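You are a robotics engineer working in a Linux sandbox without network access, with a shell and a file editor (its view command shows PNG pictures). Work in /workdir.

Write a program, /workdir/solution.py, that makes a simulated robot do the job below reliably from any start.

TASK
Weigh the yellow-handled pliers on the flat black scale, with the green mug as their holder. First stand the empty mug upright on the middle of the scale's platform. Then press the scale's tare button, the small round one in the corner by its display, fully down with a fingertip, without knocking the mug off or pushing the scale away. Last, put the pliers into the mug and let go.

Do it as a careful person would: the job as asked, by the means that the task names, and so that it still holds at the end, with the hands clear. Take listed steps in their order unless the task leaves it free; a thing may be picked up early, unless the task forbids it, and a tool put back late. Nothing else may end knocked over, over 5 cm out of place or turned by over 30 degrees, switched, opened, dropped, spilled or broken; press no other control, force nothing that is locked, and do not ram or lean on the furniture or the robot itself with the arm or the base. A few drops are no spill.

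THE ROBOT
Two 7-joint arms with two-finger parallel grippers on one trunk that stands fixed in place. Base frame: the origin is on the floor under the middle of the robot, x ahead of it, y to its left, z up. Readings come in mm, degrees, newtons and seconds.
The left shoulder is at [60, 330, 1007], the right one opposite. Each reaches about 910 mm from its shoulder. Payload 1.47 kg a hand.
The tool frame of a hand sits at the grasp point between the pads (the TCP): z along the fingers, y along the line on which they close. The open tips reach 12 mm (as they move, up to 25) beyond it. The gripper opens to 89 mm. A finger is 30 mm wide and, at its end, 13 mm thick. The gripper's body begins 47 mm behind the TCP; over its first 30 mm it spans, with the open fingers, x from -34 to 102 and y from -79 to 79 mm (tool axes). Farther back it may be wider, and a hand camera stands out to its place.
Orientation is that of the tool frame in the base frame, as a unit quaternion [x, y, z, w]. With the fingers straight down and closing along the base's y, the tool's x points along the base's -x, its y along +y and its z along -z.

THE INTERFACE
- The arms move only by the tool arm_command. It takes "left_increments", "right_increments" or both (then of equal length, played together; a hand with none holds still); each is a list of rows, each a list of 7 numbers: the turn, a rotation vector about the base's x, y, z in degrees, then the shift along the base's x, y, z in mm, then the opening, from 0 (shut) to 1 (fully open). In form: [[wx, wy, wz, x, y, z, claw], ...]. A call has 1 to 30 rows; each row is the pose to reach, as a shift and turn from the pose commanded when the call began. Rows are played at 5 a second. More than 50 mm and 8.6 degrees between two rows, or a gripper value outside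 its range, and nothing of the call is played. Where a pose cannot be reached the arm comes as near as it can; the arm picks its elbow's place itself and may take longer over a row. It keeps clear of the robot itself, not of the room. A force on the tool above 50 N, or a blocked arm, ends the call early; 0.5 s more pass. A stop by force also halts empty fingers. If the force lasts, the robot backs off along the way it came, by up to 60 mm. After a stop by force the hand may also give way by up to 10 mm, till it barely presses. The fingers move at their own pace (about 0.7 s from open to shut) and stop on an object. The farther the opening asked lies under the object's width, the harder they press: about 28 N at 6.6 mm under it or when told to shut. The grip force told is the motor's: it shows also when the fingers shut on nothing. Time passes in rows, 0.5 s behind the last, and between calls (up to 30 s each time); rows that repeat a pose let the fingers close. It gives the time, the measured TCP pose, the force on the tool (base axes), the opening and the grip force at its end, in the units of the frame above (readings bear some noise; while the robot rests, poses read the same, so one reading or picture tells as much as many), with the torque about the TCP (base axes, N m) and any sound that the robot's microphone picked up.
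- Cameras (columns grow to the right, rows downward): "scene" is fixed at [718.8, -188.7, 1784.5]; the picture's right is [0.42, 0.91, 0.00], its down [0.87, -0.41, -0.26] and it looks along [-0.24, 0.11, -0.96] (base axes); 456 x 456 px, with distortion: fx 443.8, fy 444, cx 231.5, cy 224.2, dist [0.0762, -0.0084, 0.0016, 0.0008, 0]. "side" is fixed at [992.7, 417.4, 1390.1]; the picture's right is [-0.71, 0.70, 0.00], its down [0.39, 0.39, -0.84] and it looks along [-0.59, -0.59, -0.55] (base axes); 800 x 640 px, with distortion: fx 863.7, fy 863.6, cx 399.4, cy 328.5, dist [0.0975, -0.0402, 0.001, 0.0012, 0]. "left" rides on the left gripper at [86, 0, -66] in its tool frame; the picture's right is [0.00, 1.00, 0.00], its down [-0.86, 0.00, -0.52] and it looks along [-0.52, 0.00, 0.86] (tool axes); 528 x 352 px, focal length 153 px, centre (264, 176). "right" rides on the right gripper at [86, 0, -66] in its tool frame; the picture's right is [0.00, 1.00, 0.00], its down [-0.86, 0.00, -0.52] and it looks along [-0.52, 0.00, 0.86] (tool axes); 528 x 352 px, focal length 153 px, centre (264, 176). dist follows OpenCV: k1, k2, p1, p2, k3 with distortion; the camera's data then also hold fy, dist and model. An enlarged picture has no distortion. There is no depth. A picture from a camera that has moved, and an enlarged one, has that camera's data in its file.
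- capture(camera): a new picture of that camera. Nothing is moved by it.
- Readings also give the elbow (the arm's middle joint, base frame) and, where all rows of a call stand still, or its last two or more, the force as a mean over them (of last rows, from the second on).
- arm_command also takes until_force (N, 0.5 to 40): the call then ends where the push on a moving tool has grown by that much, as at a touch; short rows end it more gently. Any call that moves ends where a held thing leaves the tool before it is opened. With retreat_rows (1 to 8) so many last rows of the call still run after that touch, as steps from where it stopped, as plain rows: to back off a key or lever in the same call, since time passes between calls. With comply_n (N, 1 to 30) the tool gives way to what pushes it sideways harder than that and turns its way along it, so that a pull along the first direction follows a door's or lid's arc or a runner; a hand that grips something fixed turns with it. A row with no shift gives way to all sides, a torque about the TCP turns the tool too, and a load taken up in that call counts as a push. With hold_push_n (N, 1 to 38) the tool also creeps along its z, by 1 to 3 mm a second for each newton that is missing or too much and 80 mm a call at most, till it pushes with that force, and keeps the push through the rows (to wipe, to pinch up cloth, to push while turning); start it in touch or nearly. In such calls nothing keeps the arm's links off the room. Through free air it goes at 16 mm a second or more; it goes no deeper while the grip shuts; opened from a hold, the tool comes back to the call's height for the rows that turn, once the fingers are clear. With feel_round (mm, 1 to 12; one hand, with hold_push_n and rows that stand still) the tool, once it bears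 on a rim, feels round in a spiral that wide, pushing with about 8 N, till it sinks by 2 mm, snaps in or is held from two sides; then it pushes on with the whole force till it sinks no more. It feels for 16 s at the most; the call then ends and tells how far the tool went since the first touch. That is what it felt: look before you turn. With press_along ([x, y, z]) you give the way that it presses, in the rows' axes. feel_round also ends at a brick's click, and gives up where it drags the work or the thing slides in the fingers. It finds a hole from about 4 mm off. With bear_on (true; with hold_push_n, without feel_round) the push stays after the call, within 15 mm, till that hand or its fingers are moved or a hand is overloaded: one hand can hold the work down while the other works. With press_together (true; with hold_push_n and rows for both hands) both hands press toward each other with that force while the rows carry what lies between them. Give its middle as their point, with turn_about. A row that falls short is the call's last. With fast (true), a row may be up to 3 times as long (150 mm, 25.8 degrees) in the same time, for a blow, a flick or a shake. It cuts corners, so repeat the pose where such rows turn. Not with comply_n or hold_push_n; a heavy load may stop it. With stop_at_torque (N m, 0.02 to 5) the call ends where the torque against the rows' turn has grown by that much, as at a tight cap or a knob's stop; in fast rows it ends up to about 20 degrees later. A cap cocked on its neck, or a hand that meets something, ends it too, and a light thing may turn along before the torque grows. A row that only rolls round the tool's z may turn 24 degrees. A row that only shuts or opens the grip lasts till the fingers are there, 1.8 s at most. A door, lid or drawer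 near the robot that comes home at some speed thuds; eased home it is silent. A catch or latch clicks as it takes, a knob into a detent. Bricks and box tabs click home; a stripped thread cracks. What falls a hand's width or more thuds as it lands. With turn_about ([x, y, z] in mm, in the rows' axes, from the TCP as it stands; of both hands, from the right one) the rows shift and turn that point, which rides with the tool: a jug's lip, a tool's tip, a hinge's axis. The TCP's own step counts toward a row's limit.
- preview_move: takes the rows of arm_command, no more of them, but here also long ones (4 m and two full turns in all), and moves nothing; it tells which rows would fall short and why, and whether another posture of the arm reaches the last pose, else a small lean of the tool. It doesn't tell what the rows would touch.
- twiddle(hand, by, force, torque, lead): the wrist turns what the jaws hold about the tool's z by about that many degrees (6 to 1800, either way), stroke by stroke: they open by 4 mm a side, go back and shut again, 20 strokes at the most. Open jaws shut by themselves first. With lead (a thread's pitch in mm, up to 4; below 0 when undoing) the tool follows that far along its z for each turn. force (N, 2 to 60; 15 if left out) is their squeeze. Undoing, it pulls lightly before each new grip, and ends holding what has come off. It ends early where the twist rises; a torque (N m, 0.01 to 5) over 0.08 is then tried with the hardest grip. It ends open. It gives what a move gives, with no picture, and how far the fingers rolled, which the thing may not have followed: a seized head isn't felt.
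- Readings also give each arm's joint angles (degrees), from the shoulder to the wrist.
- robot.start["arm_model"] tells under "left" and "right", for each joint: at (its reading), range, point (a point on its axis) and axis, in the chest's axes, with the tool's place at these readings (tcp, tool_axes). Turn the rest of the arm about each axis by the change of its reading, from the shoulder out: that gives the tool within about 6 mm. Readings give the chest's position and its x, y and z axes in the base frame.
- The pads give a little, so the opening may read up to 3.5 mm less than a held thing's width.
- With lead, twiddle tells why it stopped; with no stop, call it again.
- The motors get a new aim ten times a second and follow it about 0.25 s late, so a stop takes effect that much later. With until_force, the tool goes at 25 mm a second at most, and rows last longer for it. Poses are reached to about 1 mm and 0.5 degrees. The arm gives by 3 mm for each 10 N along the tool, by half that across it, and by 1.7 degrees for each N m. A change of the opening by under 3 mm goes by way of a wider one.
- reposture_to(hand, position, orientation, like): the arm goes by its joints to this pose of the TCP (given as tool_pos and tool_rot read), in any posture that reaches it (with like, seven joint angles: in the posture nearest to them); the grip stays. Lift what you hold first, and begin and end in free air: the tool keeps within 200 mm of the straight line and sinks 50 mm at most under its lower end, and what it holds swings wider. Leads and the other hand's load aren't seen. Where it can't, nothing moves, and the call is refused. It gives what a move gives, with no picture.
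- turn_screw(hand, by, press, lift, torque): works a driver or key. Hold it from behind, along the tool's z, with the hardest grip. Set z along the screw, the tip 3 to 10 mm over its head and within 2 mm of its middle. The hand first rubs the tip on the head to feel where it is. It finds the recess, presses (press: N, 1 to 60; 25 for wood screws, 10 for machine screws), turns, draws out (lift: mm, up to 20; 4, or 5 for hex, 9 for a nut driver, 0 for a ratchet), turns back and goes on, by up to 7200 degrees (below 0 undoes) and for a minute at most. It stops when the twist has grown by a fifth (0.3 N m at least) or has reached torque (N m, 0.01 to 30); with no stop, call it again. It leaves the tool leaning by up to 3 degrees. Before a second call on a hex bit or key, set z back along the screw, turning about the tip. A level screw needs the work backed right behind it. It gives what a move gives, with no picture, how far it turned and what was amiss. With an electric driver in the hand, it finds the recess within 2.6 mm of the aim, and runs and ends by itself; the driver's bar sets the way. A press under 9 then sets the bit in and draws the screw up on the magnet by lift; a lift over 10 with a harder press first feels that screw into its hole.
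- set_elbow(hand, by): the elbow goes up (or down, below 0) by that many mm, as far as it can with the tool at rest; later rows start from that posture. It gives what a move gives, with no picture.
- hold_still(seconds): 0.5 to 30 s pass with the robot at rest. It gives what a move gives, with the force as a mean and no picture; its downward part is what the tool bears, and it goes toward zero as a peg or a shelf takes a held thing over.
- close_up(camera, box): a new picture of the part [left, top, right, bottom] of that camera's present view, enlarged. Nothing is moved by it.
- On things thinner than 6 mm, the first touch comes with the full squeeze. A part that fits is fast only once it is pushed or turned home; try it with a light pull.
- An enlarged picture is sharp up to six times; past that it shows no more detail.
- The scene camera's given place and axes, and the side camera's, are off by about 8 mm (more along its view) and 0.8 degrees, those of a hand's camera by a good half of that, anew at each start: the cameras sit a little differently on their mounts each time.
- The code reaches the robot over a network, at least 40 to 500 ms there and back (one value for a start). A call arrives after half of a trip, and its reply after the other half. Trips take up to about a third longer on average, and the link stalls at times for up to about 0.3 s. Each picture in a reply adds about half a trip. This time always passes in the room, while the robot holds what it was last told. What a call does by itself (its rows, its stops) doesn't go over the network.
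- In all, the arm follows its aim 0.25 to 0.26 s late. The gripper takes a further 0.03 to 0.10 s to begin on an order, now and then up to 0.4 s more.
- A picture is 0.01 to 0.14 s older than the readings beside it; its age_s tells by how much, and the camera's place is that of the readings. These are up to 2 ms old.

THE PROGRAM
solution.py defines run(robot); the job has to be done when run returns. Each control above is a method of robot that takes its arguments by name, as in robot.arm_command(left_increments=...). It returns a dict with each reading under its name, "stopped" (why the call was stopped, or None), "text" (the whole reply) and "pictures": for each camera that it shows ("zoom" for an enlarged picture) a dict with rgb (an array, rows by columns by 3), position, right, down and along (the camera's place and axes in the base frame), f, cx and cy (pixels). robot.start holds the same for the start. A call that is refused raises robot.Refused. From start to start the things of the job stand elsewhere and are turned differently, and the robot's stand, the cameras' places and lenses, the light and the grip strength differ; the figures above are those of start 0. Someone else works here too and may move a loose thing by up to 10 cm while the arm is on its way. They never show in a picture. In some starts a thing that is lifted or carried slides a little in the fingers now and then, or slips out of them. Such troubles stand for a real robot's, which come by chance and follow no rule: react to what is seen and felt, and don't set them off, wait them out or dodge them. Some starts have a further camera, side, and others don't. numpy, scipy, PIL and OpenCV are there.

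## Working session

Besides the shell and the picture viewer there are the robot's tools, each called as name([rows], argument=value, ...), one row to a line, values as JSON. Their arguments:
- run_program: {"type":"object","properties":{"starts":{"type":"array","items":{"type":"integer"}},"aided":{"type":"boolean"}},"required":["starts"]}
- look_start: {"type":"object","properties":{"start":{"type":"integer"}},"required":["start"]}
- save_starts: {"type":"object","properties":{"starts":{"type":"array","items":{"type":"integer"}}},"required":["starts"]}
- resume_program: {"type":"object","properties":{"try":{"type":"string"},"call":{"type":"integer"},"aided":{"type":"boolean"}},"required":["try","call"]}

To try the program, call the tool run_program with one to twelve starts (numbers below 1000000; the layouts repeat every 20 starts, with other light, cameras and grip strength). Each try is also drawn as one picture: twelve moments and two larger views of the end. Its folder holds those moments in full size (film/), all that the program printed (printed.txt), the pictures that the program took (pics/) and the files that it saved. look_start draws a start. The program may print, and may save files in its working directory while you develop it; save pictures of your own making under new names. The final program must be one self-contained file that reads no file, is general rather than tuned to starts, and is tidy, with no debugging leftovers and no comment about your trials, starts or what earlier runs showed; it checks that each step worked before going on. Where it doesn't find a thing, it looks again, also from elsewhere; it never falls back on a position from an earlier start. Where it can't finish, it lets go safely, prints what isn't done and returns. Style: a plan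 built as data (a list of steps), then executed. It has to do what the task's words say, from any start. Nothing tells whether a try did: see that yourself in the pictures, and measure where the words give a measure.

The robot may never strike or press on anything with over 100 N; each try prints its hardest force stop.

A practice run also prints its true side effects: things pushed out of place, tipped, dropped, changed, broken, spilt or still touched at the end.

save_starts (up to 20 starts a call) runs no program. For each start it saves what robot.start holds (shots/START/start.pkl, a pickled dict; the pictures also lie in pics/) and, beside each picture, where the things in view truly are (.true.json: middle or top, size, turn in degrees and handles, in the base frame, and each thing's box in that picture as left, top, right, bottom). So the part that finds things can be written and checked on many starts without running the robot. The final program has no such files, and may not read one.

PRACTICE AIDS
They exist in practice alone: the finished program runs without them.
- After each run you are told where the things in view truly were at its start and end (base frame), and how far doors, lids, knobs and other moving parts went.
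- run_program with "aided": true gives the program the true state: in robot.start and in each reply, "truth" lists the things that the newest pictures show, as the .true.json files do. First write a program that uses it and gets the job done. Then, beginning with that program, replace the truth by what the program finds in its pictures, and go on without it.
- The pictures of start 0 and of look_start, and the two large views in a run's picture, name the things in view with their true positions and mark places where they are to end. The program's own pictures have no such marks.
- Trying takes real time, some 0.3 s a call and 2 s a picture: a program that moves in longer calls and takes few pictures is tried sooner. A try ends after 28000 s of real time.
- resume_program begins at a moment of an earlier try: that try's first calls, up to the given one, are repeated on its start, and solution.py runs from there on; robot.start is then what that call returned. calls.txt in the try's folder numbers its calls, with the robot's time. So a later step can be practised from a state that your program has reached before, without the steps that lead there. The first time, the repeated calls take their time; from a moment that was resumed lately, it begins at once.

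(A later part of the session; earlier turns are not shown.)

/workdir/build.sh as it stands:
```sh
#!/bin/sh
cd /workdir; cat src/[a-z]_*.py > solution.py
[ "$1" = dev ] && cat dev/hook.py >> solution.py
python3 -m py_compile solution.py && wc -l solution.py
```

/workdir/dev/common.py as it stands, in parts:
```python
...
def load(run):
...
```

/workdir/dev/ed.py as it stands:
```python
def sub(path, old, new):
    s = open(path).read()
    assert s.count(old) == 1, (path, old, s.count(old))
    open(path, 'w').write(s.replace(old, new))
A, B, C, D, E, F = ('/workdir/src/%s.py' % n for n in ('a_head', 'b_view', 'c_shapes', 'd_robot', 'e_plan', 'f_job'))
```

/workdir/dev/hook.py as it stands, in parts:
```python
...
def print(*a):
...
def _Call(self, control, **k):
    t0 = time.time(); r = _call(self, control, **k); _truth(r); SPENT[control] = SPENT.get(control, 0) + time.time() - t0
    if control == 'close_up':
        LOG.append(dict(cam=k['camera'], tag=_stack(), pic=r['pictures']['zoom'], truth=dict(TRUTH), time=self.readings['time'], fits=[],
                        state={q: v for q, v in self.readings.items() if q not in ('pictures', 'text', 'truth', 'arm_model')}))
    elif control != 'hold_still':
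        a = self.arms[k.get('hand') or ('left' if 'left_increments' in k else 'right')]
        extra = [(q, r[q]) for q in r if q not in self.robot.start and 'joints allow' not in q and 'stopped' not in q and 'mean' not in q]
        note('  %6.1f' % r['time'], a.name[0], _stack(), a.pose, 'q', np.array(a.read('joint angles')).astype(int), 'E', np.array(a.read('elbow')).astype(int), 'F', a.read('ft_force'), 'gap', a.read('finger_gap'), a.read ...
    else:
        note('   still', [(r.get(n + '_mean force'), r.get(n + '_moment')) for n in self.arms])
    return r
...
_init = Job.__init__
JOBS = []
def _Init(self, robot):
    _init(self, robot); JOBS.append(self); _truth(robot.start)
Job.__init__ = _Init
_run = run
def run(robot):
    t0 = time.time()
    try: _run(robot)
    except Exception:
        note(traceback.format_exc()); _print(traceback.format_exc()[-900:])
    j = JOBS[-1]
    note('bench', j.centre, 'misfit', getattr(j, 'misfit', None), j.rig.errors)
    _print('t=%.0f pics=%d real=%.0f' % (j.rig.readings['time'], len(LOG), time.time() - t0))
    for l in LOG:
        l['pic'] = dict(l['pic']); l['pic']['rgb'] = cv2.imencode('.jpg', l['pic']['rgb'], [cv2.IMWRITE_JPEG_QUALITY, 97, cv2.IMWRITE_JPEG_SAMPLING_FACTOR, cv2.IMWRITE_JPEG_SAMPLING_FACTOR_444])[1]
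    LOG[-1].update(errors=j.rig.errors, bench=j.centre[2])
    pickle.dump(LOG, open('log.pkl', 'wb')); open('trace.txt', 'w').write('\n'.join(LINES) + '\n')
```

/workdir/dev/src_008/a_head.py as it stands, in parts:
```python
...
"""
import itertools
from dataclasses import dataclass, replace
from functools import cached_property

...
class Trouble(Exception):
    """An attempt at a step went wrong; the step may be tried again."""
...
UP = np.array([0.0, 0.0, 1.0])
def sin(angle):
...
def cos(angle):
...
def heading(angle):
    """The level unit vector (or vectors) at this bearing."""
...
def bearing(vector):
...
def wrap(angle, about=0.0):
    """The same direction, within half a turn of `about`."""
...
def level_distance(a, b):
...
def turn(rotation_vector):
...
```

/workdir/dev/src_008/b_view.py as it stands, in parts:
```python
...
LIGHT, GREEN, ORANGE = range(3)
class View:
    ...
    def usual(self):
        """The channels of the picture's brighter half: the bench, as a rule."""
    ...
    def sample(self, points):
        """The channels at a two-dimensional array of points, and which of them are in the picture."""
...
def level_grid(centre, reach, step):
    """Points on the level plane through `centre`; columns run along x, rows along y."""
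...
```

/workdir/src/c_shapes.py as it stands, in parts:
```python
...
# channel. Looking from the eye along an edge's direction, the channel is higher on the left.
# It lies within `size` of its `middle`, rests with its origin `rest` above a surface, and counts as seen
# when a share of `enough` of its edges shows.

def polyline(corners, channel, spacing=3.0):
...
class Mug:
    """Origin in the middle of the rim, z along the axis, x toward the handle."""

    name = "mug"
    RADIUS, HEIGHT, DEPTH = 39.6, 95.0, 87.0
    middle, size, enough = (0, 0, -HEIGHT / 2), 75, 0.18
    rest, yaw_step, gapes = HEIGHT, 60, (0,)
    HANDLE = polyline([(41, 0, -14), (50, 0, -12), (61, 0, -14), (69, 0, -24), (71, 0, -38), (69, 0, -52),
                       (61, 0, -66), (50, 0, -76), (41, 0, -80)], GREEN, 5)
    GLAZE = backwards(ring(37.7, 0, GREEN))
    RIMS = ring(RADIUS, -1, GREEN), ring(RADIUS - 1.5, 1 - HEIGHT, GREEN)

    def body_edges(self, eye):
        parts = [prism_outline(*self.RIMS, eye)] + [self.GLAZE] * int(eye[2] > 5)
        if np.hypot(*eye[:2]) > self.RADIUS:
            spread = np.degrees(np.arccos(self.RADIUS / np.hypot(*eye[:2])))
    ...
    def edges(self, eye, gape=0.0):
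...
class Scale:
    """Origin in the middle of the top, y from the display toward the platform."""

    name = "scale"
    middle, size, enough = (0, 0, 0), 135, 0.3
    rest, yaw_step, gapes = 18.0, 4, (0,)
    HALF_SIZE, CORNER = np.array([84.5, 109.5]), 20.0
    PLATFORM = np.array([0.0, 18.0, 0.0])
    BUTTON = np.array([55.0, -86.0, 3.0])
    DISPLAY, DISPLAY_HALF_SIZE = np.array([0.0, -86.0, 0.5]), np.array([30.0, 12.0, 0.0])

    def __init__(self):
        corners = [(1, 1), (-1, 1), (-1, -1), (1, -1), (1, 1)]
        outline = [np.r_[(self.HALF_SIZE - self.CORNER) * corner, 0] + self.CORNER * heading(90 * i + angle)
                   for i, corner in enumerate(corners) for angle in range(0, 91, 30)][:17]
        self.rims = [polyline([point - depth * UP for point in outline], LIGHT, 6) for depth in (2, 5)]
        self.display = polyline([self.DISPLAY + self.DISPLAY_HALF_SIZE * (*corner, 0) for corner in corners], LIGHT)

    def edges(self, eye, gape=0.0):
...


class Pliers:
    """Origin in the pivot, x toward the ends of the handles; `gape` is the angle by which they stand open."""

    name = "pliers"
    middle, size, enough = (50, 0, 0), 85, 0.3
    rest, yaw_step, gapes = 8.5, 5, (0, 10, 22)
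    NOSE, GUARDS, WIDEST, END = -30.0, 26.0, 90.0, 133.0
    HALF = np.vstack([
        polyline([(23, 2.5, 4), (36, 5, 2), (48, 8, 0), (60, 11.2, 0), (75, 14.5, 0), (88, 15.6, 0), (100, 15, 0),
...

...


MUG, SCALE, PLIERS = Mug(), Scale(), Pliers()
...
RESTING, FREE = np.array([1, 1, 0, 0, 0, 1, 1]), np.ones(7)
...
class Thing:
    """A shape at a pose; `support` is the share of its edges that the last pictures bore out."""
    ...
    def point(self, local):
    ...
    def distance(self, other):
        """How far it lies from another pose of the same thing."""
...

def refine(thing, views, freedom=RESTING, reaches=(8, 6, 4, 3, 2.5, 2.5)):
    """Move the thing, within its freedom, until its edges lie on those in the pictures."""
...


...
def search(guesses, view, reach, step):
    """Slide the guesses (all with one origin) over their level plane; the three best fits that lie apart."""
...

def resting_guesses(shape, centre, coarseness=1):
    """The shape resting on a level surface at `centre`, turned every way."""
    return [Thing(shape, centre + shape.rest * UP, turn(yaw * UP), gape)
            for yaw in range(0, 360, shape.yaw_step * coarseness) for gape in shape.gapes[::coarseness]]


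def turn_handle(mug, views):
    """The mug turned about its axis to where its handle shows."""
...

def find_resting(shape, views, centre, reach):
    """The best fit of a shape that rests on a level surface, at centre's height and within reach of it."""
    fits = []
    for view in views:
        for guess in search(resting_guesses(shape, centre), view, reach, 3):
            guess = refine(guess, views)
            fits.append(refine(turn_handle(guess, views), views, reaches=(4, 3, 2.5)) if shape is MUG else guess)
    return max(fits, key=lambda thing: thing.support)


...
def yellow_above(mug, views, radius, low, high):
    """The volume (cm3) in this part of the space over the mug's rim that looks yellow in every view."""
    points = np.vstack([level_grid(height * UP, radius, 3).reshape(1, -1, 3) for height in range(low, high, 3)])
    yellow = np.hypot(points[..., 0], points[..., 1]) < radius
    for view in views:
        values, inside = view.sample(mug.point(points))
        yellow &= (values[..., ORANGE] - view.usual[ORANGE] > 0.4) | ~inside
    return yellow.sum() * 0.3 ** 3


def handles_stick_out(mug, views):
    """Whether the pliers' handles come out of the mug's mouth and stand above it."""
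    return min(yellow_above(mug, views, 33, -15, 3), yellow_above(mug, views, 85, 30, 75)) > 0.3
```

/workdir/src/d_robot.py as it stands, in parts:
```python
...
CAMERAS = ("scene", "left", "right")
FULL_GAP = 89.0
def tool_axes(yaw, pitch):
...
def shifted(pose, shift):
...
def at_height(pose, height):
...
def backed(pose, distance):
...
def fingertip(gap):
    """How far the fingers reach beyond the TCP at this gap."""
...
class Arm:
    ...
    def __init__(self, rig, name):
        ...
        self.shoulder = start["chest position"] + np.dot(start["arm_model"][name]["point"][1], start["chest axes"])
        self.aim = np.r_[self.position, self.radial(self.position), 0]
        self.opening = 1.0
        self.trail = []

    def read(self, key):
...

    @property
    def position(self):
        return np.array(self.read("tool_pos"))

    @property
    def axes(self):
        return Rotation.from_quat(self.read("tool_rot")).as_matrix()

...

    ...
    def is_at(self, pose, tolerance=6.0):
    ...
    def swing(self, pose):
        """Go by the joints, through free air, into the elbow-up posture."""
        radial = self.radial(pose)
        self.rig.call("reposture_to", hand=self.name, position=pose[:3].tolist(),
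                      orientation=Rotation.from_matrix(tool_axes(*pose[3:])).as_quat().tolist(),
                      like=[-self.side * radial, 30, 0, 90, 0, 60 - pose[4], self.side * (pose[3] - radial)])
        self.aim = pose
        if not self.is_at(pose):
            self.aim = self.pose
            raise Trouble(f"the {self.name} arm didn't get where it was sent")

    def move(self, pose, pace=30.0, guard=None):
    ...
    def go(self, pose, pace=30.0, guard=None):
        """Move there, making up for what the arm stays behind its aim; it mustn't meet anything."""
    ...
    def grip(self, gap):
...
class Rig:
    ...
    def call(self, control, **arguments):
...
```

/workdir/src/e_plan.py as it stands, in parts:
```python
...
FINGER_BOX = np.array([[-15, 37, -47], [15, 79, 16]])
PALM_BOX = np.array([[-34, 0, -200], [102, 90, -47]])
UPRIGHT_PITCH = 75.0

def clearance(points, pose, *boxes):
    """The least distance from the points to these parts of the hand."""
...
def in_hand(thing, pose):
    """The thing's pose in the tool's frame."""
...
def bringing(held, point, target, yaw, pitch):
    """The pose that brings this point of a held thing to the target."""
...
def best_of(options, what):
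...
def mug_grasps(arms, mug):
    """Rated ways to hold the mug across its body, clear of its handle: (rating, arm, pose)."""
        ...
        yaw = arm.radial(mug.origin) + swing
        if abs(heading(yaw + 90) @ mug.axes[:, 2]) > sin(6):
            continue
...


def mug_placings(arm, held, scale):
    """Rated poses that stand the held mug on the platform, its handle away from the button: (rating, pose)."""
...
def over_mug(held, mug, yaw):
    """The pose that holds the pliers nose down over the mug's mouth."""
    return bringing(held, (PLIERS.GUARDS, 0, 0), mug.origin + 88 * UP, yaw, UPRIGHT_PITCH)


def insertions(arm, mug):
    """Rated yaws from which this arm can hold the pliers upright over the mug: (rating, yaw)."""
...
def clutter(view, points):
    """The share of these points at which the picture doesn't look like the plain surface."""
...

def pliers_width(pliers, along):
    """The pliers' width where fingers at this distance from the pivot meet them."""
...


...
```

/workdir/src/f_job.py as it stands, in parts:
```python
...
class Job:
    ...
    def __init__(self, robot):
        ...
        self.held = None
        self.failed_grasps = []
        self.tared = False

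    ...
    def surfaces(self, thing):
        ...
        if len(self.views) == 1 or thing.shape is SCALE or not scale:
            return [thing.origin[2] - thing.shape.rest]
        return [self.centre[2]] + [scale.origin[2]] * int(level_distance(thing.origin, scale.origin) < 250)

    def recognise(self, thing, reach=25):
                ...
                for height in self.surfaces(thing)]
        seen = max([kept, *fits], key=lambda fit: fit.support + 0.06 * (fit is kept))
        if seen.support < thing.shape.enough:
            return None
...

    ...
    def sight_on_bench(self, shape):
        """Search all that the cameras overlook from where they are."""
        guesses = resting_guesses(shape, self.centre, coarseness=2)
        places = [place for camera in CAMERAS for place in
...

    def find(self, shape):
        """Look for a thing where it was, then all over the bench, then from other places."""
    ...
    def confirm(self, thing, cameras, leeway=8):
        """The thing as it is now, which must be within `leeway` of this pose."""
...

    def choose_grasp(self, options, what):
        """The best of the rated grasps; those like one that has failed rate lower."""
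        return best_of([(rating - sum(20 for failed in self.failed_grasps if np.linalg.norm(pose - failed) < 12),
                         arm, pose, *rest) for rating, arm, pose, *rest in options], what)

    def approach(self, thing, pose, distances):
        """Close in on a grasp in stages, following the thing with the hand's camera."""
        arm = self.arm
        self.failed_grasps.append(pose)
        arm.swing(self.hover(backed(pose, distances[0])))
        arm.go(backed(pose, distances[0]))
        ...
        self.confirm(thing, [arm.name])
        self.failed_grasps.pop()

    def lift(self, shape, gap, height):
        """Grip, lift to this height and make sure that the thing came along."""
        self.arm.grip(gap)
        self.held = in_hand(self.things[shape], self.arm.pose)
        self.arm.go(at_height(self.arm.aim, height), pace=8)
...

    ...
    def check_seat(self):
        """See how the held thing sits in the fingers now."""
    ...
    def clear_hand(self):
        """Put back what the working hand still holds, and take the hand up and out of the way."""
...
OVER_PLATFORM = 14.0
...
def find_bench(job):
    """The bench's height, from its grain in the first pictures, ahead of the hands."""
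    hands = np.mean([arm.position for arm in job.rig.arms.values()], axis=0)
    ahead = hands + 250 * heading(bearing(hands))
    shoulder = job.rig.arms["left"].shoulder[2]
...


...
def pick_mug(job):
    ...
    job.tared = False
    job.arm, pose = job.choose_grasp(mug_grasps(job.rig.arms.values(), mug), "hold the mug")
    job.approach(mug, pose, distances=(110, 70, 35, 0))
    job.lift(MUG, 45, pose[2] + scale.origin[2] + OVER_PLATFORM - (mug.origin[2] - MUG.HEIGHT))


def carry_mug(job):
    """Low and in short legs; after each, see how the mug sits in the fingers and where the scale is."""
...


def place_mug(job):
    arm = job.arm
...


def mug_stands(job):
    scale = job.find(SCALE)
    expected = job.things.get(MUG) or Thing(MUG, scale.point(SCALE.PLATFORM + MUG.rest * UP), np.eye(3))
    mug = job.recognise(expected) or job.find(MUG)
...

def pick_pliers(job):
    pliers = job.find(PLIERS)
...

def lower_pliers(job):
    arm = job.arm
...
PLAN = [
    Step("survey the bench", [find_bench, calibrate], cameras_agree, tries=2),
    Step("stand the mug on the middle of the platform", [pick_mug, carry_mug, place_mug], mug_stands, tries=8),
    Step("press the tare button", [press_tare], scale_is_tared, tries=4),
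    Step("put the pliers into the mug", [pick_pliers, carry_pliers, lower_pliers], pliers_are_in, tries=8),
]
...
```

```bash
cd /workdir && python3 - <<'EOF'
exec(open('/workdir/dev/ed.py').read())
# swing fallback
sub(D, '''        """Go by the joints, through free air, into the elbow-up posture."""
        radial = self.radial(pose)
        self.rig.call("reposture_to", hand=self.name, position=pose[:3].tolist(),
                      orientation=Rotation.from_matrix(tool_axes(*pose[3:])).as_quat().tolist(),
                      like=[-self.side * radial, 30, 0, 90, 0, 60 - pose[4], self.side * (pose[3] - radial)])
        self.aim = pose
        if not self.is_at(pose):
            self.aim = self.pose
            raise Trouble(f"the {self.name} arm didn't get where it was sent")
''', '''        """Go through free air: by the joints into the elbow-up posture, or else straight."""
        radial = self.radial(pose)
        with suppress(Trouble):
            self.rig.call("reposture_to", hand=self.name, position=pose[:3].tolist(),
                          orientation=Rotation.from_matrix(tool_axes(*pose[3:])).as_quat().tolist(),
                          like=[-self.side * radial, 30, 0, 90, 0, 60 - pose[4], self.side * (pose[3] - radial)])
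            self.aim = pose
        if not self.is_at(pose):
            self.aim = self.pose
            self.go(pose)
''')
sub(A, "import itertools\n", "import itertools\nfrom contextlib import suppress\n")
sub(D, '''        self.aim = np.r_[self.position, self.radial(self.position), 0]
''', '''        self.aim = np.r_[self.position, self.radial(self.position), 0]
        self.aim = self.pose
''')
# yellow
sub(C, '''    """The volume (cm3) in this part of the space over the mug's rim that looks yellow in every view."""
    points = np.vstack([level_grid(height * UP, radius, 3).reshape(1, -1, 3) for height in range(low, high, 3)])
    yellow = np.hypot(points[..., 0], points[..., 1]) < radius
    for view in views:
        values, inside = view.sample(mug.point(points))
        yellow &= (values[..., ORANGE] - view.usual[ORANGE] > 0.4) | ~inside
    return yellow.sum() * 0.3 ** 3
''', '''    """The volume (cm3) in this part of the space over the mug's rim that looks yellow in two views or more."""
    points = np.vstack([level_grid(height * UP, radius, 3).reshape(1, -1, 3) for height in range(low, high, 3)])
    votes = 0
    for view in views:
        values, inside = view.sample(mug.point(points))
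        votes = votes + (inside & (values[..., ORANGE] - view.usual[ORANGE] > 0.4))
    return ((votes >= 2) & (np.hypot(points[..., 0], points[..., 1]) < radius)).sum() * 0.3 ** 3
''')
sub(C, '''    NOSE, GUARDS, WIDEST, END = -30.0, 26.0, 90.0, 133.0
''', '''    NOSE, GUARDS = -30.0, 26.0
    HOLDS, SQUEEZES = (80, 68, 92, 104), (22, 34, -20)
''')
sub(C, '''    """Origin in the pivot, x toward the ends of the handles; `gape` is the angle by which they stand open."""
''', '''    """Origin in the pivot, x toward the ends of the handles; `gape` is the angle by which they stand open.

    HOLDS are the places along x to carry them by, SQUEEZES those to shut them at, the best first.
    """
''')
# planning
s = open(E).read()
a = s.index('def pliers_width(')
s = s[:a] + '''def pliers_width(gape, along):
    """The pliers' width where fingers at this distance from the pivot meet them."""
    outline = PLIERS.edges(UP, gape)
    return 2 * outline[np.abs(outline[:, 0] - along) < 15, 1].max()


def pliers_grasps(arms, pliers, places, mug, view):
    """Rated ways to grip the pliers across, camera toward the handles' ends: (rating, arm, pose, gap)."""
    obstacle = mug.point(np.vstack([MUG.RIMS[0][:, :3], MUG.RIMS[1][:, :3], MUG.HANDLE[:, :3]]))
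    for arm, along, lean in itertools.product(arms, places, (0, 15, -15, -30)):
        width = pliers_width(pliers.gape, along)
        gap = min(width + 14, FULL_GAP)
        height = fingertip(pliers_width(0, along) - 4) * cos(lean) + 15 * abs(sin(lean)) + 3 - PLIERS.rest
        pitch = lean + np.degrees(np.arcsin(pliers.axes[2, 0]))
        pose = np.r_[pliers.point((along - height * np.tan(np.radians(lean)), 0, height)),
                     wrap(pliers.yaw, arm.radial(pliers.origin)), pitch]
        slack = min(arm.slack(pose), arm.slack(backed(pose, 110)))
        ratings = [rating for rating, _ in insertions(arm, mug)]
        if ratings and slack > 3 and gap > width + 6 and clearance(obstacle, pose, FINGER_BOX, PALM_BOX) > 10:
            footprints = pliers.point([(along + x, side * (gap / 2 + y), 0) for x in range(-18, 19, 4)
                                       for y in range(2, 23, 4) for side in (1, -1)])
            yield (max(ratings) + 0.3 * min(slack, 40) - 3 * places.index(along) - 0.5 * abs(lean)
                   - 100 * clutter(view, footprints)), arm, pose, gap


def turning_places(arm, mug):
    """Rated poses beside the mug, well in from the bench's near edge, to turn the pliers upright at.

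    The hand faces away from its shoulder there, so that the wrist only has to bend.
    """
    for radius, aside in itertools.product((230, 280, 330, 400), range(-40, 41, 10)):
        spot = mug.origin + radius * heading(bearing(arm.position - mug.origin) + aside)
        pose = np.r_[spot[:2], arm.aim[2], arm.radial(spot), arm.aim[4]]
        if arm.slack(pose) > 10:
            yield np.hypot(*spot[:2]) - 0.7 * radius, pose
'''
open(E, 'w').write(s)
sub(E, '''    return bringing(held, (PLIERS.GUARDS, 0, 0), mug.origin + 88 * UP, yaw, UPRIGHT_PITCH)
''', '''    lean = np.degrees(np.arctan2(held.axes[2, 0], held.axes[0, 0]))
    return bringing(held, (PLIERS.GUARDS, 0, 0), mug.origin + 88 * UP, yaw, UPRIGHT_PITCH + 15 * round(lean / 15))
''')
# job
sub(F, "        self.failed_grasps = []\n", "        self.grasps_tried = []\n")
sub(F, '''    def choose_grasp(self, options, what):
        """The best of the rated grasps; those like one that has failed rate lower."""
        return best_of([(rating - sum(20 for failed in self.failed_grasps if np.linalg.norm(pose - failed) < 12),
                         arm, pose, *rest) for rating, arm, pose, *rest in options], what)
''', '''    def choose_grasp(self, thing, options):
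        """The best of the rated grasps; those already tried on the thing as it lies now rate lower."""
        tried = [pose for earlier, pose in self.grasps_tried if earlier.distance(thing) < 4]
        return best_of([(rating - 20 * sum(np.linalg.norm(pose - other) < 10 for other in tried), arm, pose, *rest)
                        for rating, arm, pose, *rest in options], f"grip the {thing.shape.name}")
''')
sub(F, "        self.failed_grasps.append(pose)\n", "        self.grasps_tried.append((thing, pose))\n")
sub(F, "        self.failed_grasps.pop()\n", "")
sub(F, '''job.choose_grasp(mug_grasps(job.rig.arms.values(), mug), "hold the mug")''', '''job.choose_grasp(mug, mug_grasps(job.rig.arms.values(), mug))''')
sub(F, "self.held = in_hand(self.things[shape], self.arm.pose)", "self.held = in_hand(replace(self.things[shape], gape=0.0), self.arm.pose)")
sub(F, "    hands = np.mean([arm.position for arm in job.rig.arms.values()], axis=0)\n", "    hands = np.mean([position for position, _ in job.rig.first_frames.values()], axis=0)\n")
s = open(F).read()
a, b = s.index('def carry_mug(job):'), s.index('def place_mug(job):')
s = s[:a] + '''def over_platform(job):
    """The pose that holds the mug just over the middle of the platform."""
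    pose, = best_of(mug_placings(job.arm, job.held, job.things[SCALE]), "stand the mug on the scale")
    return shifted(pose, OVER_PLATFORM * UP)


def carry_mug(job):
    """Low and in short legs, seeing after each how the mug sits in the fingers."""
    arm, gripped = job.arm, job.held
    for _ in range(12):
        job.check_seat()
        if level_distance(over_platform(job), arm.aim) < 30:
            job.confirm(job.things[SCALE], CAMERAS, leeway=150)
        elif job.held.distance(gripped) > 12:
            raise Trouble("the mug slid in the fingers")
        pose = over_platform(job)
        if arm.is_at(pose):
            return
        if pose[2] > arm.aim[2] + 4:
            arm.go(at_height(arm.aim, pose[2]), pace=8)
        arm.go(arm.aim + (pose - arm.aim) / (1 + level_distance(pose, arm.aim) // 90), pace=20, guard=6)
    raise Trouble("the mug doesn't get over the platform")


''' + s[b:]
a, b = s.index('def pick_pliers(job):'), s.index('def lower_pliers(job):')
s = s[:a] + '''def straddle_pliers(job, places):
    """Bring the fingers down on both sides of the pliers, at one of these places; the gap they then have."""
    pliers = job.things[PLIERS]
    grasps = pliers_grasps(job.rig.arms.values(), pliers, places, job.things[MUG], job.views[0])
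    job.arm, pose, gap = job.choose_grasp(pliers, grasps)
    job.arm.grip(gap)
    job.approach(pliers, pose, distances=(110, 65, 28, 0))
    return gap


def shut_pliers(job):
    """If they lie too wide open to be held by their handles, squeeze them shut near the pivot."""
    if job.find(PLIERS).gape > 9:
        gap = straddle_pliers(job, PLIERS.SQUEEZES)
        job.arm.grip(0)
        job.arm.grip(gap)
        job.clear_hand()
        job.find(PLIERS)


def pick_pliers(job):
    straddle_pliers(job, PLIERS.HOLDS)
    job.lift(PLIERS, 30, job.arm.aim[2] + 75)


def carry_pliers(job):
    """Turn them nose down beside the mug, then bring them over it."""
    arm, mug = job.arm, job.things[MUG]
    yaw, = best_of(insertions(arm, mug), "reach over the mug")
    beside, = best_of(turning_places(arm, mug), "turn the pliers upright")
    arm.go(beside, pace=20)
    arm.go(np.r_[beside[:2], over_mug(job.held, mug, beside[3])[2:]], pace=20)
    job.check_seat()
    over = over_mug(job.held, mug, yaw)
    arm.go(at_height(arm.aim, over[2]))
    arm.go(over, pace=20)


''' + s[b:]
s = s.replace('[pick_pliers, carry_pliers, lower_pliers], pliers_are_in, tries=8)', '[shut_pliers, pick_pliers, carry_pliers, lower_pliers], pliers_are_in,\n         tries=8)')
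open(F, 'w').write(s)
EOF
./build.sh dev
cat > dev/y2.py <<'EOF'
exec(open('/workdir/dev/common.py').read())
for run in sorted(os.listdir('runs')):
    if not run.startswith(('008','009')): continue
    L=load(run); out=[]
    for tag in ('pliers_are_in','pick_mug/find/'):
      idx=[i for i,l in enumerate(L) if tag in l['tag'] and l['cam']=='scene' and (tag=='pliers_are_in' or any(f[0]=='mug' for f in l['fits']))][:3]
      for i in idx:
        mug=[Thing(MUG,*f[1:]) for l in L[:i+1] for f in l['fits'] if f[0]=='mug'][-1]; V=[l['view'] for l in L[i:i+3]]
        out.append('%s%.1f/%.1f'%('' if tag=='pliers_are_in' else 'm',yellow_above(mug, V, 33, -15, 3), yellow_above(mug, V, 85, 30, 75)))
    print(run,*out)
EOF
python3 dev/y2.py
```

```text
1236 solution.py
008_start0 11.8/40.9 m0.0/0.0
008_start13 12.6/27.6 m0.0/0.0 m0.0/0.0
008_start14 0.0/0.0 0.0/0.0 10.4/29.4 m0.0/0.0 m0.0/0.0
008_start2 11.0/30.1 m0.0/0.0
008_start3 12.2/36.0 m0.0/0.0 m0.0/0.0 m0.0/0.0
008_start4 12.0/36.2 m0.0/0.0
008_start7 10.9/33.9 m0.0/0.0
008_start9 11.0/35.8 m0.0/0.0
009_start10 13.2/32.6 m0.0/0.0
009_start11 8.5/27.7 8.6/26.9 8.7/27.2 m0.0/0.0
009_start12 0.0/0.0 9.6/38.3 m0.0/0.0 m0.0/0.0
009_start15 10.6/33.5 10.4/33.2 10.8/33.4 m0.0/0.0
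009_start16 12.4/41.0 m0.0/0.0
009_start17 9.2/34.0 m0.0/0.0
009_start18 0.0/0.0 0.0/0.0 0.0/0.0 m0.0/0.0 m0.0/0.0
009_start19 13.0/32.4 m0.0/0.0
009_start23 0.0/0.0 0.0/0.0 0.0/0.0 m0.0/0.0
009_start34 0.0/0.0 0.0/0.0 12.7/35.5 m0.0/0.0
009_start5 8.9/31.8 m0.0/0.0
009_start8 14.0/46.8 m0.0/0.0 m0.0/0.0 m0.0/0.0
```

```bash
cd /workdir && python3 - <<'EOF'
exec(open('/workdir/dev/ed.py').read())
sub(C, "yellow_above(mug, views, 85, 30, 75)) > 0.3", "yellow_above(mug, views, 85, 30, 75)) > 2")
sub(E, "UPRIGHT_PITCH + 15 * round(lean / 15))", "UPRIGHT_PITCH + lean)")
sub(E, "UPRIGHT_PITCH = 75.0", "UPRIGHT_PITCH = 78.0")
import pickle
s = pickle.load(open('/workdir/shots/0/start.pkl','rb'))
am = {n: {'point': s['arm_model'][n]['point']} for n in ('left','right')}
sub('/workdir/dev/hook.py', "    try: _run(robot)\n", '''    if robot.start['time'] > 1:
        robot.start.setdefault('arm_model', %r)
        robot.start['pictures'] = {c: robot.capture(camera=c)['pictures'][c] for c in CAMERAS}
        def centre(job):
            job.centre = np.array([610., -20, 800])
            for arm in job.rig.arms.values():
                job.arm = arm; arm.opening = 0.99; arm.grip(FULL_GAP); job.clear_hand()
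        PLAN[0].actions[0] = centre
        def once(step, first):
            real = step.actions
            def go(job): step.actions = real; first(job)
            step.actions = [go]
        once(PLAN[1], lambda job: None)
        if RESUME_TARED: once(PLAN[2], lambda job: setattr(job, 'tared', True))
    try: _run(robot)
''' % am)
sub('/workdir/dev/hook.py', "JOBS = []\n", "JOBS = []\nRESUME_TARED = True\n")
EOF
./build.sh dev; tail -2 runs/009_start23/calls.txt; tail -2 runs/009_start18/calls.txt; grep -n reposture runs/009_start23/calls.txt | tail -1 | cut -c1-100;  grep -n reposture runs/009_start18/calls.txt | tail -1 | cut -c1-100
```

```text
1251 solution.py
180 274.5 s close_up
181 275.1 s close_up
232 275.9 s close_up
233 276.1 s close_up
112:112 186.4 s reposture_to
164:164 206.1 s reposture_to
```

resume_program(try="009_start23", call=112, aided=true)

```text
start 23: the program ran to its end; ended at 346 s after 93 calls; force stops 0; side effects: none; picture: runs/011_start23/film.png
truly, at the start (base frame, mm): mug middle [752.0, 16.0, 847.0], turned 1.0 degrees; kitchen scale pan top [580.0, 118.0, 818.0], turned 0.0 degrees; kitchen scale tare button middle [635.0, 14.0, 819.0], slid to -0.0 (shut 0.0, open 2.0); pliers middle [557.0, -267.0, 808.0], turned 146.0 degrees; duct tape roll middle [532.0, -124.0, 825.0], turned -52.0 degrees; kitchen scale middle [580.0, 100.0, 809.0], turned 0.0 degrees; pliers handle middle [562.0, -242.0, 809.0], turned to 0.0 degrees (shut 0.0, open 28.0)
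truly, at the end (base frame, mm): mug middle [597.0, 118.0, 865.0], turned 4.0 degrees; kitchen scale pan top [580.0, 118.0, 818.0], turned 0.0 degrees; kitchen scale tare button middle [635.0, 14.0, 819.0], slid to -0.0 (shut 0.0, open 2.0); pliers middle [580.0, 129.0, 899.0], turned 44.0 degrees; roller wheel middle [558.0, -389.0, 816.0], turned to -0.2 degrees (shut 0.0, open 360.0); seam roller middle [519.0, -451.0, 812.0], turned -122.0 degrees; pliers handle middle [599.0, 115.0, 909.0], turned to 0.0 degrees (shut 0.0, open 28.0); tape release button middle [596.0, -532.0, 817.0], slid to -0.0 (shut 0.0, open 3.0); tape measure middle [573.0, -559.0, 817.0], turned -21.0 degrees; duct tape roll middle [532.0, -124.0, 825.0], turned -52.0 degrees; tape strip middle [699.0, -410.0, 800.0], turned -86.0 degrees; measuring tape middle [610.0, -601.0, 817.0], slid to 44.0 (shut 0.0, open 50.0); kitchen scale middle [580.0, 100.0, 809.0], turned 0.0 degrees; pencil middle [325.0, -605.0, 804.0], turned -98.0 degrees; measuring tape middle [657.0, -619.0, 817.0], slid to 50.0 (shut 0.0, open 50.0); eraser middle [375.0, -680.0, 806.0], turned -65.0 degrees
truly, parts that move: kitchen scale tare button slides from 0 (shut) to 2 (open) mm: -0 at the start, -0 to 2 on the way, -0 at the end; pliers handle turns from 0 (shut) to 28 (open) degrees: 0 at the start, 0 to 28 on the way, 0 at the end; roller wheel turns from 0 (shut) to 360 (open) degrees: -0.2 at the start, -0.2 to -0.2 on the way, -0.2 at the end; tape release button slides from 0 (shut) to 3 (open) mm: -0 at the start, -0 to -0 on the way, -0 at the end; measuring tape slides from 0 (shut) to 50 (open) mm: 44 at the start, 44 to 50 on the way, 50 at the end
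Done.
t=339 pics=47 real=192
```

resume_program(try="009_start18", call=164, aided=true)

```text
start 18: the program ran to its end; ended at 340 s after 95 calls; force stops 0; side effects: none; picture: runs/012_start18/film.png
truly, at the start (base frame, mm): mug middle [825.0, -9.0, 847.0], turned 118.0 degrees; kitchen scale pan top [580.0, 118.0, 818.0], turned 0.0 degrees; kitchen scale tare button middle [635.0, 14.0, 819.0], slid to -0.0 (shut 0.0, open 2.0); pliers middle [563.0, -237.0, 808.0], turned -175.0 degrees; duct tape roll middle [532.0, -124.0, 825.0], turned -52.0 degrees; pliers handle middle [550.0, -214.0, 809.0], turned to 0.0 degrees (shut 0.0, open 28.0); roller wheel middle [558.0, -389.0, 816.0], turned to -0.2 degrees (shut 0.0, open 360.0)
truly, at the end (base frame, mm): mug middle [568.0, 128.0, 865.0], turned 131.0 degrees; kitchen scale pan top [580.0, 118.0, 818.0], turned 0.0 degrees; kitchen scale tare button middle [635.0, 14.0, 819.0], slid to -0.0 (shut 0.0, open 2.0); pliers middle [581.0, 126.0, 899.0], turned 35.0 degrees; roller wheel middle [558.0, -389.0, 816.0], turned to -0.2 degrees (shut 0.0, open 360.0); seam roller middle [519.0, -451.0, 812.0], turned -122.0 degrees; pliers handle middle [598.0, 109.0, 909.0], turned to 0.3 degrees (shut 0.0, open 28.0); tape release button middle [596.0, -532.0, 817.0], slid to -0.0 (shut 0.0, open 3.0); tape measure middle [573.0, -559.0, 817.0], turned -21.0 degrees; duct tape roll middle [532.0, -124.0, 825.0], turned -52.0 degrees; tape strip middle [699.0, -410.0, 800.0], turned -86.0 degrees; measuring tape middle [610.0, -601.0, 817.0], slid to 44.0 (shut 0.0, open 50.0); kitchen scale middle [580.0, 100.0, 809.0], turned 0.0 degrees; pencil middle [325.0, -605.0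, 804.0], turned -98.0 degrees; measuring tape middle [657.0, -619.0, 817.0], slid to 50.0 (shut 0.0, open 50.0); eraser middle [375.0, -680.0, 806.0], turned -65.0 degrees
truly, parts that move: kitchen scale tare button slides from 0 (shut) to 2 (open) mm: -0 at the start, -0 to 2 on the way, -0 at the end; pliers handle turns from 0 (shut) to 28 (open) degrees: 0 at the start, 0 to 28 on the way, 0.3 at the end; roller wheel turns from 0 (shut) to 360 (open) degrees: -0.2 at the start, -0.2 to -0.2 on the way, -0.2 at the end; tape release button slides from 0 (shut) to 3 (open) mm: -0 at the start, -0 to -0 on the way, -0 at the end; measuring tape slides from 0 (shut) to 50 (open) mm: 44 at the start, 44 to 50 on the way, 50 at the end
Done.
t=335 pics=47 real=148
```

```bash
cd /workdir && for r in 011_start23 012_start18; do grep -E "shut_pliers|SEE.*pliers|lift|lower_pliers \[" runs/$r/trace.txt | sed -E 's/ q \[[^]]*\]//; s/ E \[[^]]*\]//; s/ +/ /g; s/stopped in (row [0-9]+).*/\1/; s/ERR.*//' | grep -v "approach/\(go\|swing\)" | grep -v "\['r'\]"| cut -c1-130; echo; done
```

```text
SEE 21 ['s', 'l', 'r'] pliers [ 589.6 -318.1 807.3] yaw 154 tilt 0 gape 29 s 0.76 
 243.0 r shut_pliers/straddle_pliers/grip [ 478.2 -371.1 1114.6 69.2 52. ] F [0.0, -0.1, -0.2] gap 78.7 0.0 
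 262.2 r shut_pliers/grip [ 572. -309.5 824.9 154. 0.2] F [-0.5, 0.3, 3.3] gap 55.5 27.2 
 263.8 r shut_pliers/grip [ 571.8 -309.6 823.8 154. 0.1] F [0.4, 0.2, 0.1] gap 79.1 0.1 
 265.9 r shut_pliers/clear_hand [ 571.3 -309.7 894.2 154. 0. ] F [-0.5, 0.4, -0.2] gap 79.1 0.0 
 268.0 r shut_pliers/clear_hand [ 571.4 -309.2 1034.2 154. 0. ] F [0.5, -0.3, -0.2] gap 79.1 0.1 
 269.5 r shut_pliers/clear_hand/grip [ 571.4 -309.2 1033.9 154. 0.1] F [-0.6, 0.3, 0.4] gap 88.8 0.1 
 272.1 r shut_pliers/clear_hand/swing [ 477.8 -371. 1113.9 69.4 52.2] F [-0.1, 0.4, -0.4] gap 88.8 0.0 
SEE 28 ['s', 'l', 'r'] pliers [ 596.2 -321.4 807.3] yaw 154 tilt 0 gape 1 s 0.74 
 294.7 r pick_pliers/lift/grip [ 526.2 -287.6 821.8 154. 0.1] F [-0.2, 0.1, -0.2] gap 58.1 27.7 
 297.8 r pick_pliers/lift/go [ 526.3 -288.6 897.1 154. 0.2] F [-0.7, 0.7, -1.6] gap 58.1 27.7 
 330.6 r lower_pliers [578.3 118.7 939.7 40.8 63.6] F [0.7, 0.4, 0.3] gap 58.1 28.1 row 29

SEE 21 ['s', 'l', 'r'] pliers [ 590.8 -324.2 808. ] yaw 166 tilt 0 gape 28 s 0.76 
 250.9 r shut_pliers/straddle_pliers/grip [ 478.2 -371. 1115.2 69.7 52.2] F [-0.7, 0.3, 0.4] gap 43.0 0.1 
 266.5 r shut_pliers/grip [ 609.4 -329.2 827.7 166.1 0. ] F [1.0, -0.1, 0.7] gap 22.9 28.2 
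 267.8 r shut_pliers/grip [ 609.4 -329.2 827.7 166.1 0. ] F [0.4, -0.1, 1.1] gap 43.0 0.0 
 269.6 r shut_pliers/clear_hand [ 608.5 -329.5 898. 166.2 0. ] F [0.0, 0.1, -0.3] gap 43.0 0.0 
 271.5 r shut_pliers/clear_hand [ 610.5 -328.4 1035. 166.2 0. ] F [0.1, 0.6, -0.3] gap 43.7 0.1 
 272.9 r shut_pliers/clear_hand/grip [ 610.5 -328.4 1034.7 166.2 0. ] F [-0.1, -0.4, -0.6] gap 88.6 0.1 
 275.2 r shut_pliers/clear_hand/swing [ 477.7 -370.7 1114.5 69.3 52.1] F [0.5, 0.2, -0.5] gap 88.6 0.0 
SEE 28 ['s', 'l', 'r'] pliers [ 587.3 -323.7 808. ] yaw 166 tilt 0 gape 0 s 0.74 
 293.7 r pick_pliers/lift/grip [ 509.3 -303.2 823.6 165.7 0. ] F [0.3, -0.5, 0.7] gap 57.9 28.2 
 296.6 r pick_pliers/lift/go [ 510.9 -304.4 898.8 165.7 0.1] F [-0.3, -0.1, -2.5] gap 57.9 28.2 
 327.6 r lower_pliers [579.9 109.9 944.4 40.5 70. ] F [-0.7, -1.2, 0.1] gap 57.9 28.0 row 28
```

View /workdir/runs/011_start23/film.png

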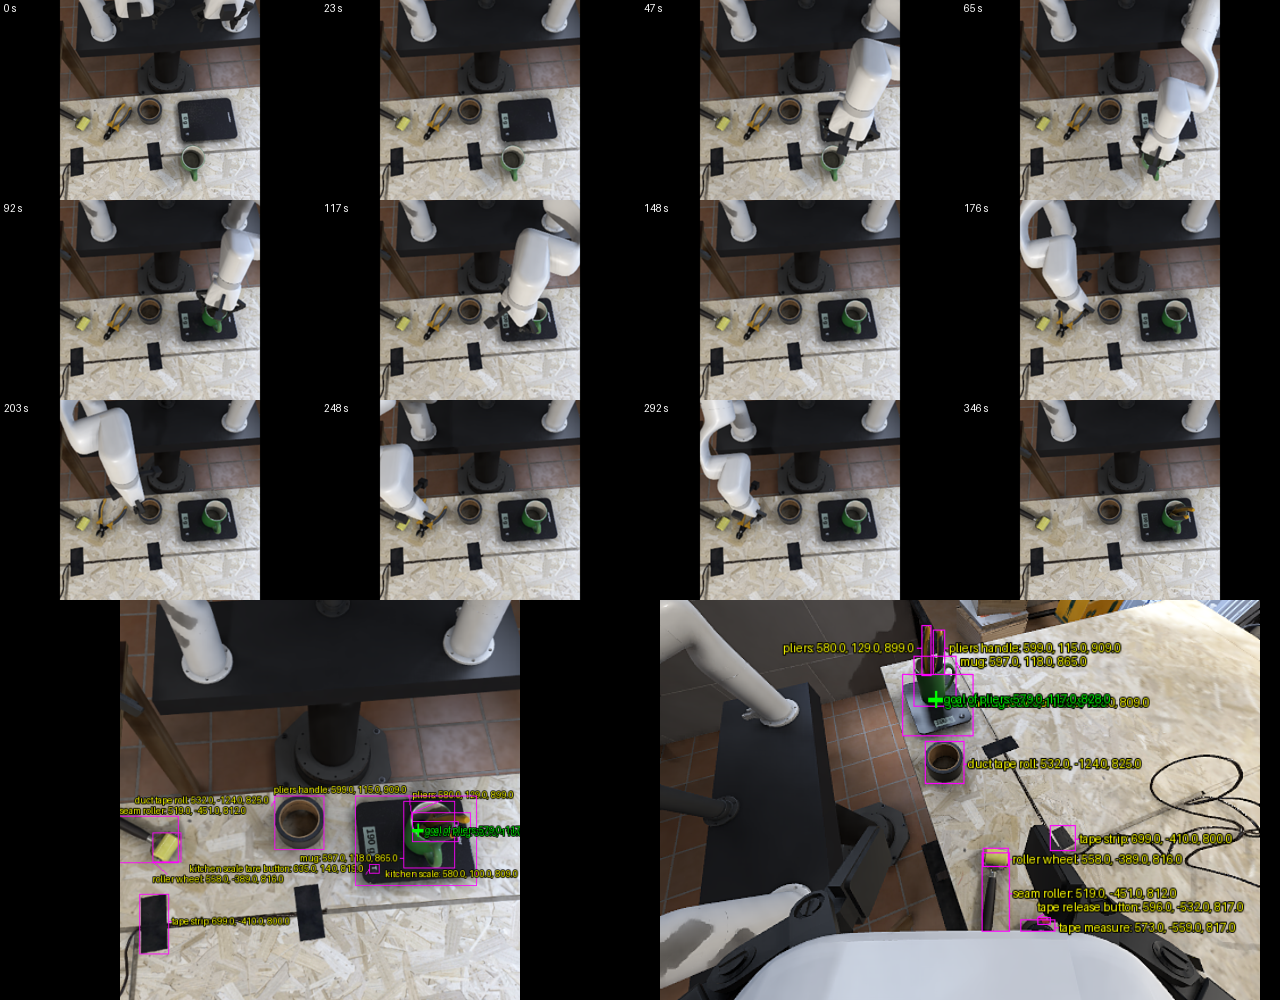

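```bash
cd /workdir && for r in 011_start23 012_start18; do grep -E "SEAT.*pliers|carry_pl|lower_pliers" runs/$r/trace.txt | sed -E 's/ E \[[^]]*\]//; s/ +/ /g; s/stopped in (row [0-9]+).*/\1/; s/ERR.*ttilt/ttilt/; s/ F \[.*//' | cut -c1-150; echo; done
```

```text
 305.4 r carry_pliers/go [703.5 -77.4 896.7 21.7 -0.1] q [ 30 53 -18 49 15 78 -6]
 309.2 r carry_pliers/go [ 704. -76.6 1055.4 21.6 77.8] q [ -1 25 29 118 9 -40 -18]
SEAT 35 pliers [714.7 -74.9 972.1] yaw 60 tilt 88 gape 0 s 0.58 ttilt 90 shift [ 0.3 1.7 13.4] turn [ 1.6 10.5 -1. ]
 313.6 r carry_pliers/go [ 703.9 -76.7 1058.2 21.6 77.7] q [ -1 25 29 118 9 -40 -18]
 317.2 r carry_pliers/go [ 578.4 118.8 1058.7 40.9 67.7] q [ 17 18 31 117 24 -24 -29]
SEAT 37 pliers [582.7 118.4 973.1] yaw 53 tilt 83 gape 0 s 0.52 ttilt 80 shift [1.2 0.7 7.2] turn [-1. 4.6 0.1]
 323.9 r lower_pliers/go [ 578.1 118.7 1059.9 40.8 63.1] q [ 27 16 22 114 34 -16 -35]
 330.6 r lower_pliers [578.3 118.7 939.7 40.8 63.6] q [ 18 33 31 118 19 -34 -28]
 332.3 r lower_pliers/let_go/grip [578.2 118.7 939.7 40.8 63.6] q [ 18 33 31 118 19 -34 -28]

 304.2 r carry_pliers/go [696.9 -86.3 898.3 20.7 -0.1] q [ 38 53 -35 55 28 78 -11]
 308.4 r carry_pliers/go [ 696.9 -84.1 1058.9 20.8 78. ] q [ -1 23 28 120 9 -41 -17]
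 309.4 r carry_pliers/go [ 697.8 -86.9 1056. 21.4 77.9] q [ -2 24 29 121 8 -41 -16]
SEAT 35 pliers [699.9 -86.2 973.4] yaw 12 tilt 83 gape 0 s 0.60 ttilt 85 shift [-0.1 0.8 3.9] turn [0.4 5. 1.1]
 312.5 r carry_pliers/go [ 697.8 -86.8 1056.1 21.4 77.9] q [ -2 24 29 121 8 -41 -16]
 315.8 r carry_pliers/go [ 580.3 111.5 1055.2 40.5 73. ] q [ 14 21 33 120 14 -34 -21]
 316.8 r carry_pliers/go [ 579.9 112.8 1057.9 40.5 72.9] q [ 14 21 33 120 14 -33 -21]
SEAT 37 pliers [580. 112.5 974.4] yaw 33 tilt 81 gape 0 s 0.58 ttilt 80 shift [ 0.6 -0. 5. ] turn [-0.9 3.2 0.1]
 321.4 r lower_pliers/go [ 580.3 112.2 1059. 40.5 70. ] q [ 16 19 31 119 18 -28 -23]
 327.6 r lower_pliers [579.9 109.9 944.4 40.5 70. ] q [ 17 35 30 120 10 -44 -23]
 328.9 r lower_pliers/let_go/grip [579.9 110.2 944.9 40.5 70. ] q [ 17 35 29 120 10 -44 -23]
```

```bash
cd /workdir && python3 - <<'EOF'
exec(open('/workdir/dev/ed.py').read())
sub(C, "HOLDS, SQUEEZES = (80, 68, 92, 104), (22, 34, -20)", "HOLDS, SQUEEZES = (85, 73, 97, 62, 108), (22, 34, -20)")
sub(C, '''# It lies within `size` of its `middle`, rests with its origin `rest` above a surface, and counts as seen
# when a share of `enough` of its edges shows.
''', '''# It lies within `size` of its `middle` and counts as seen when a share of `enough` of its edges shows.
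# It rests on its `feet`, or on one of them where it `leans` on something (by these angles about its y).
''')
sub(C, "    rest, yaw_step, gapes = HEIGHT, 60, (0,)\n", "    feet, leans = [(RADIUS, 0, -HEIGHT), (-RADIUS, 0, -HEIGHT)], (14, 26)\n    yaw_step, gapes = 40, (0,)\n")
sub(C, "    rest, yaw_step, gapes = 18.0, 4, (0,)\n", "    feet, leans = [(0, 0, -18)], ()\n    yaw_step, gapes = 4, (0,)\n")
sub(C, "    rest, yaw_step, gapes = 8.5, 5, (0, 10, 22)\n    NOSE, GUARDS = -30.0, 26.0\n", "    NOSE, GUARDS, END, HALF_THICKNESS = -30.0, 26.0, 133.0, 8.5\n    feet, leans = [(NOSE, 0, -HALF_THICKNESS), (END, 0, -HALF_THICKNESS)], (-40, -25, -12, 12, 25, 40)\n    yaw_step, gapes = 5, (0, 12, 25)\n")
sub(C, '''    @property
    def yaw(self):''', '''    @property
    def bottom(self):
        return self.point(self.shape.feet)[:, 2].min()

    @property
    def yaw(self):''')
sub(C, '''def resting_guesses(shape, centre, coarseness=1):
    """The shape resting on a level surface at `centre`, turned every way."""
    return [Thing(shape, centre + shape.rest * UP, turn(yaw * UP), gape)
            for yaw in range(0, 360, shape.yaw_step * coarseness) for gape in shape.gapes[::coarseness]]
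''', '''def resting(shape, spot, yaw=0, lean=0, gape=0):
    """The shape resting on a level surface, with its origin over this spot."""
    axes = turn(yaw * UP) @ turn([0, lean, 0])
    return Thing(shape, spot - Thing(shape, np.zeros(3), axes).bottom * UP, axes, gape)


def resting_guesses(shape, spot, lean=0, coarseness=1):
    return [resting(shape, spot, yaw, lean, gape)
            for yaw in range(0, 360, shape.yaw_step * coarseness) for gape in shape.gapes[::coarseness]]
''')
sub(C, '''def find_resting(shape, views, centre, reach):
    """The best fit of a shape that rests on a level surface, at centre's height and within reach of it."""
    fits = []
    for view in views:
        for guess in search(resting_guesses(shape, centre), view, reach, 3):
            guess = refine(guess, views)
            fits.append(refine(turn_handle(guess, views), views, reaches=(4, 3, 2.5)) if shape is MUG else guess)
    return max(fits, key=lambda thing: thing.support)
''', '''def find_resting(shape, views, spot, reach, lean=0):
    """The best fit of a shape that rests on a level surface, at this spot's height and within reach of it."""
    guesses, freedom = resting_guesses(shape, spot, lean), FREE if lean else RESTING
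    fits = [refine(guess, views, freedom) for view in views for guess in search(guesses, view, reach, 3)]
    if shape is MUG:
        fits = [refine(turn_handle(fit, views), views, freedom, reaches=(4, 3, 2.5)) for fit in fits]
    return max(fits, key=lambda thing: thing.support)
''')
sub(C, "def refine(thing, views, freedom=RESTING, reaches=(8, 6, 4, 3, 2.5, 2.5)):", "def refine(thing, views, freedom=RESTING, reaches=(8, 6, 4, 3, 2.5, 2.5)):")
sub(E, "+ 3 - PLIERS.rest\n", "+ 3 - PLIERS.HALF_THICKNESS\n")
sub(E, "        if ratings and slack > 3 and gap > width + 6 and clearance(obstacle, pose, FINGER_BOX, PALM_BOX) > 10:\n",
 "        room = clearance(obstacle, pose, FINGER_BOX, PALM_BOX)\n        if ratings and slack > 3 and room > 10 and gap > width + 6 and pitch > -35:\n")
sub(E, "> sin(6):", "> sin(10):")
sub(F, "            return [thing.origin[2] - thing.shape.rest]\n", "            return [thing.bottom]\n")
sub(F, '''        seen = max([kept, *fits], key=lambda fit: fit.support + 0.06 * (fit is kept))
''', '''        if len(self.views) == len(CAMERAS):
            fits += [find_resting(thing.shape, self.views, np.r_[thing.origin[:2], self.centre[2]], reach + 20, lean)
                     for lean in thing.shape.leans]
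        seen = max([kept, *fits], key=lambda fit: fit.support + 0.06 * (fit is kept) + 0.1 * (fit.tilt == 0))
''')
sub(F, "guesses = resting_guesses(shape, self.centre, coarseness=2)", "guesses = resting_guesses(shape, self.centre, coarseness=2)")
sub(F, "Thing(MUG, scale.point(SCALE.PLATFORM + MUG.rest * UP), np.eye(3))", "resting(MUG, scale.point(SCALE.PLATFORM))")
sub(F, "OVER_PLATFORM - (mug.origin[2] - MUG.HEIGHT))", "OVER_PLATFORM - mug.bottom)")
EOF
grep -n "\.rest\b" src/*.py
cat > dev/lean.py <<'EOF'
exec(open('/workdir/dev/common.py').read())
S={'mug':MUG,'pliers':PLIERS}
for run in sys.argv[1:]:
    L=load(run); h=L[-1]['bench']; n=0
    for i,l in enumerate(L):
        if l['cam']=='scene' and i+2<len(L) and L[i+2]['cam']=='right' and n<5:
          for f in l['fits']:
            if f[0] in S:
                th=Thing(S[f[0]],*f[1:]); V=[x['view'] for x in L[i:i+3]]; t=time.time(); n+=1
                fits=[find_resting(th.shape,V,np.r_[th.origin[:2],h],45,lean) for lean in th.shape.leans]; b=max(fits,key=lambda f:f.support)
                print(run[4:],i,f[0],'%.2f'%th.support,'lean %.2f tilt %.0f d %.0f'%(b.support,b.tilt,b.distance(th)),'%.1fs'%(time.time()-t))
EOF
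python3 dev/lean.py 009_start5 009_start8 009_start34 008_start13
```

```text
start5 18 mug 0.60 lean 0.60 tilt 2 d 2 2.8s
start5 45 mug 0.53 lean 0.56 tilt 1 d 1 2.6s
start5 51 mug 0.51 lean 0.56 tilt 1 d 1 2.6s
start5 57 pliers 0.78 lean 0.77 tilt 2 d 3 11.0s
start5 70 mug 0.50 lean 0.52 tilt 1 d 1 2.7s
start8 18 mug 0.47 lean 0.50 tilt 3 d 2 2.5s
start8 26 mug 0.52 lean 0.54 tilt 2 d 2 2.7s
start8 29 mug 0.52 lean 0.54 tilt 2 d 3 2.5s
start8 52 mug 0.47 lean 0.51 tilt 11 d 8 2.4s
start8 55 mug 0.50 lean 0.55 tilt 3 d 2 2.4s
start34 18 mug 0.50 lean 0.59 tilt 2 d 2 2.4s
start34 50 mug 0.49 lean 0.51 tilt 1 d 1 2.5s
start34 56 mug 0.47 lean 0.52 tilt 1 d 1 2.4s
start34 62 pliers 0.74 lean 0.77 tilt 3 d 3 10.9s
start34 67 mug 0.48 lean 0.51 tilt 1 d 1 2.9s
start13 18 mug 0.44 lean 0.55 tilt 3 d 2 2.6s
start13 32 mug 0.47 lean 0.53 tilt 2 d 2 2.6s
start13 49 mug 0.58 lean 0.57 tilt 0 d 2 2.5s
start13 55 mug 0.55 lean 0.59 tilt 0 d 3 2.5s
start13 61 pliers 0.69 lean 0.72 tilt 2 d 3 10.9s
```

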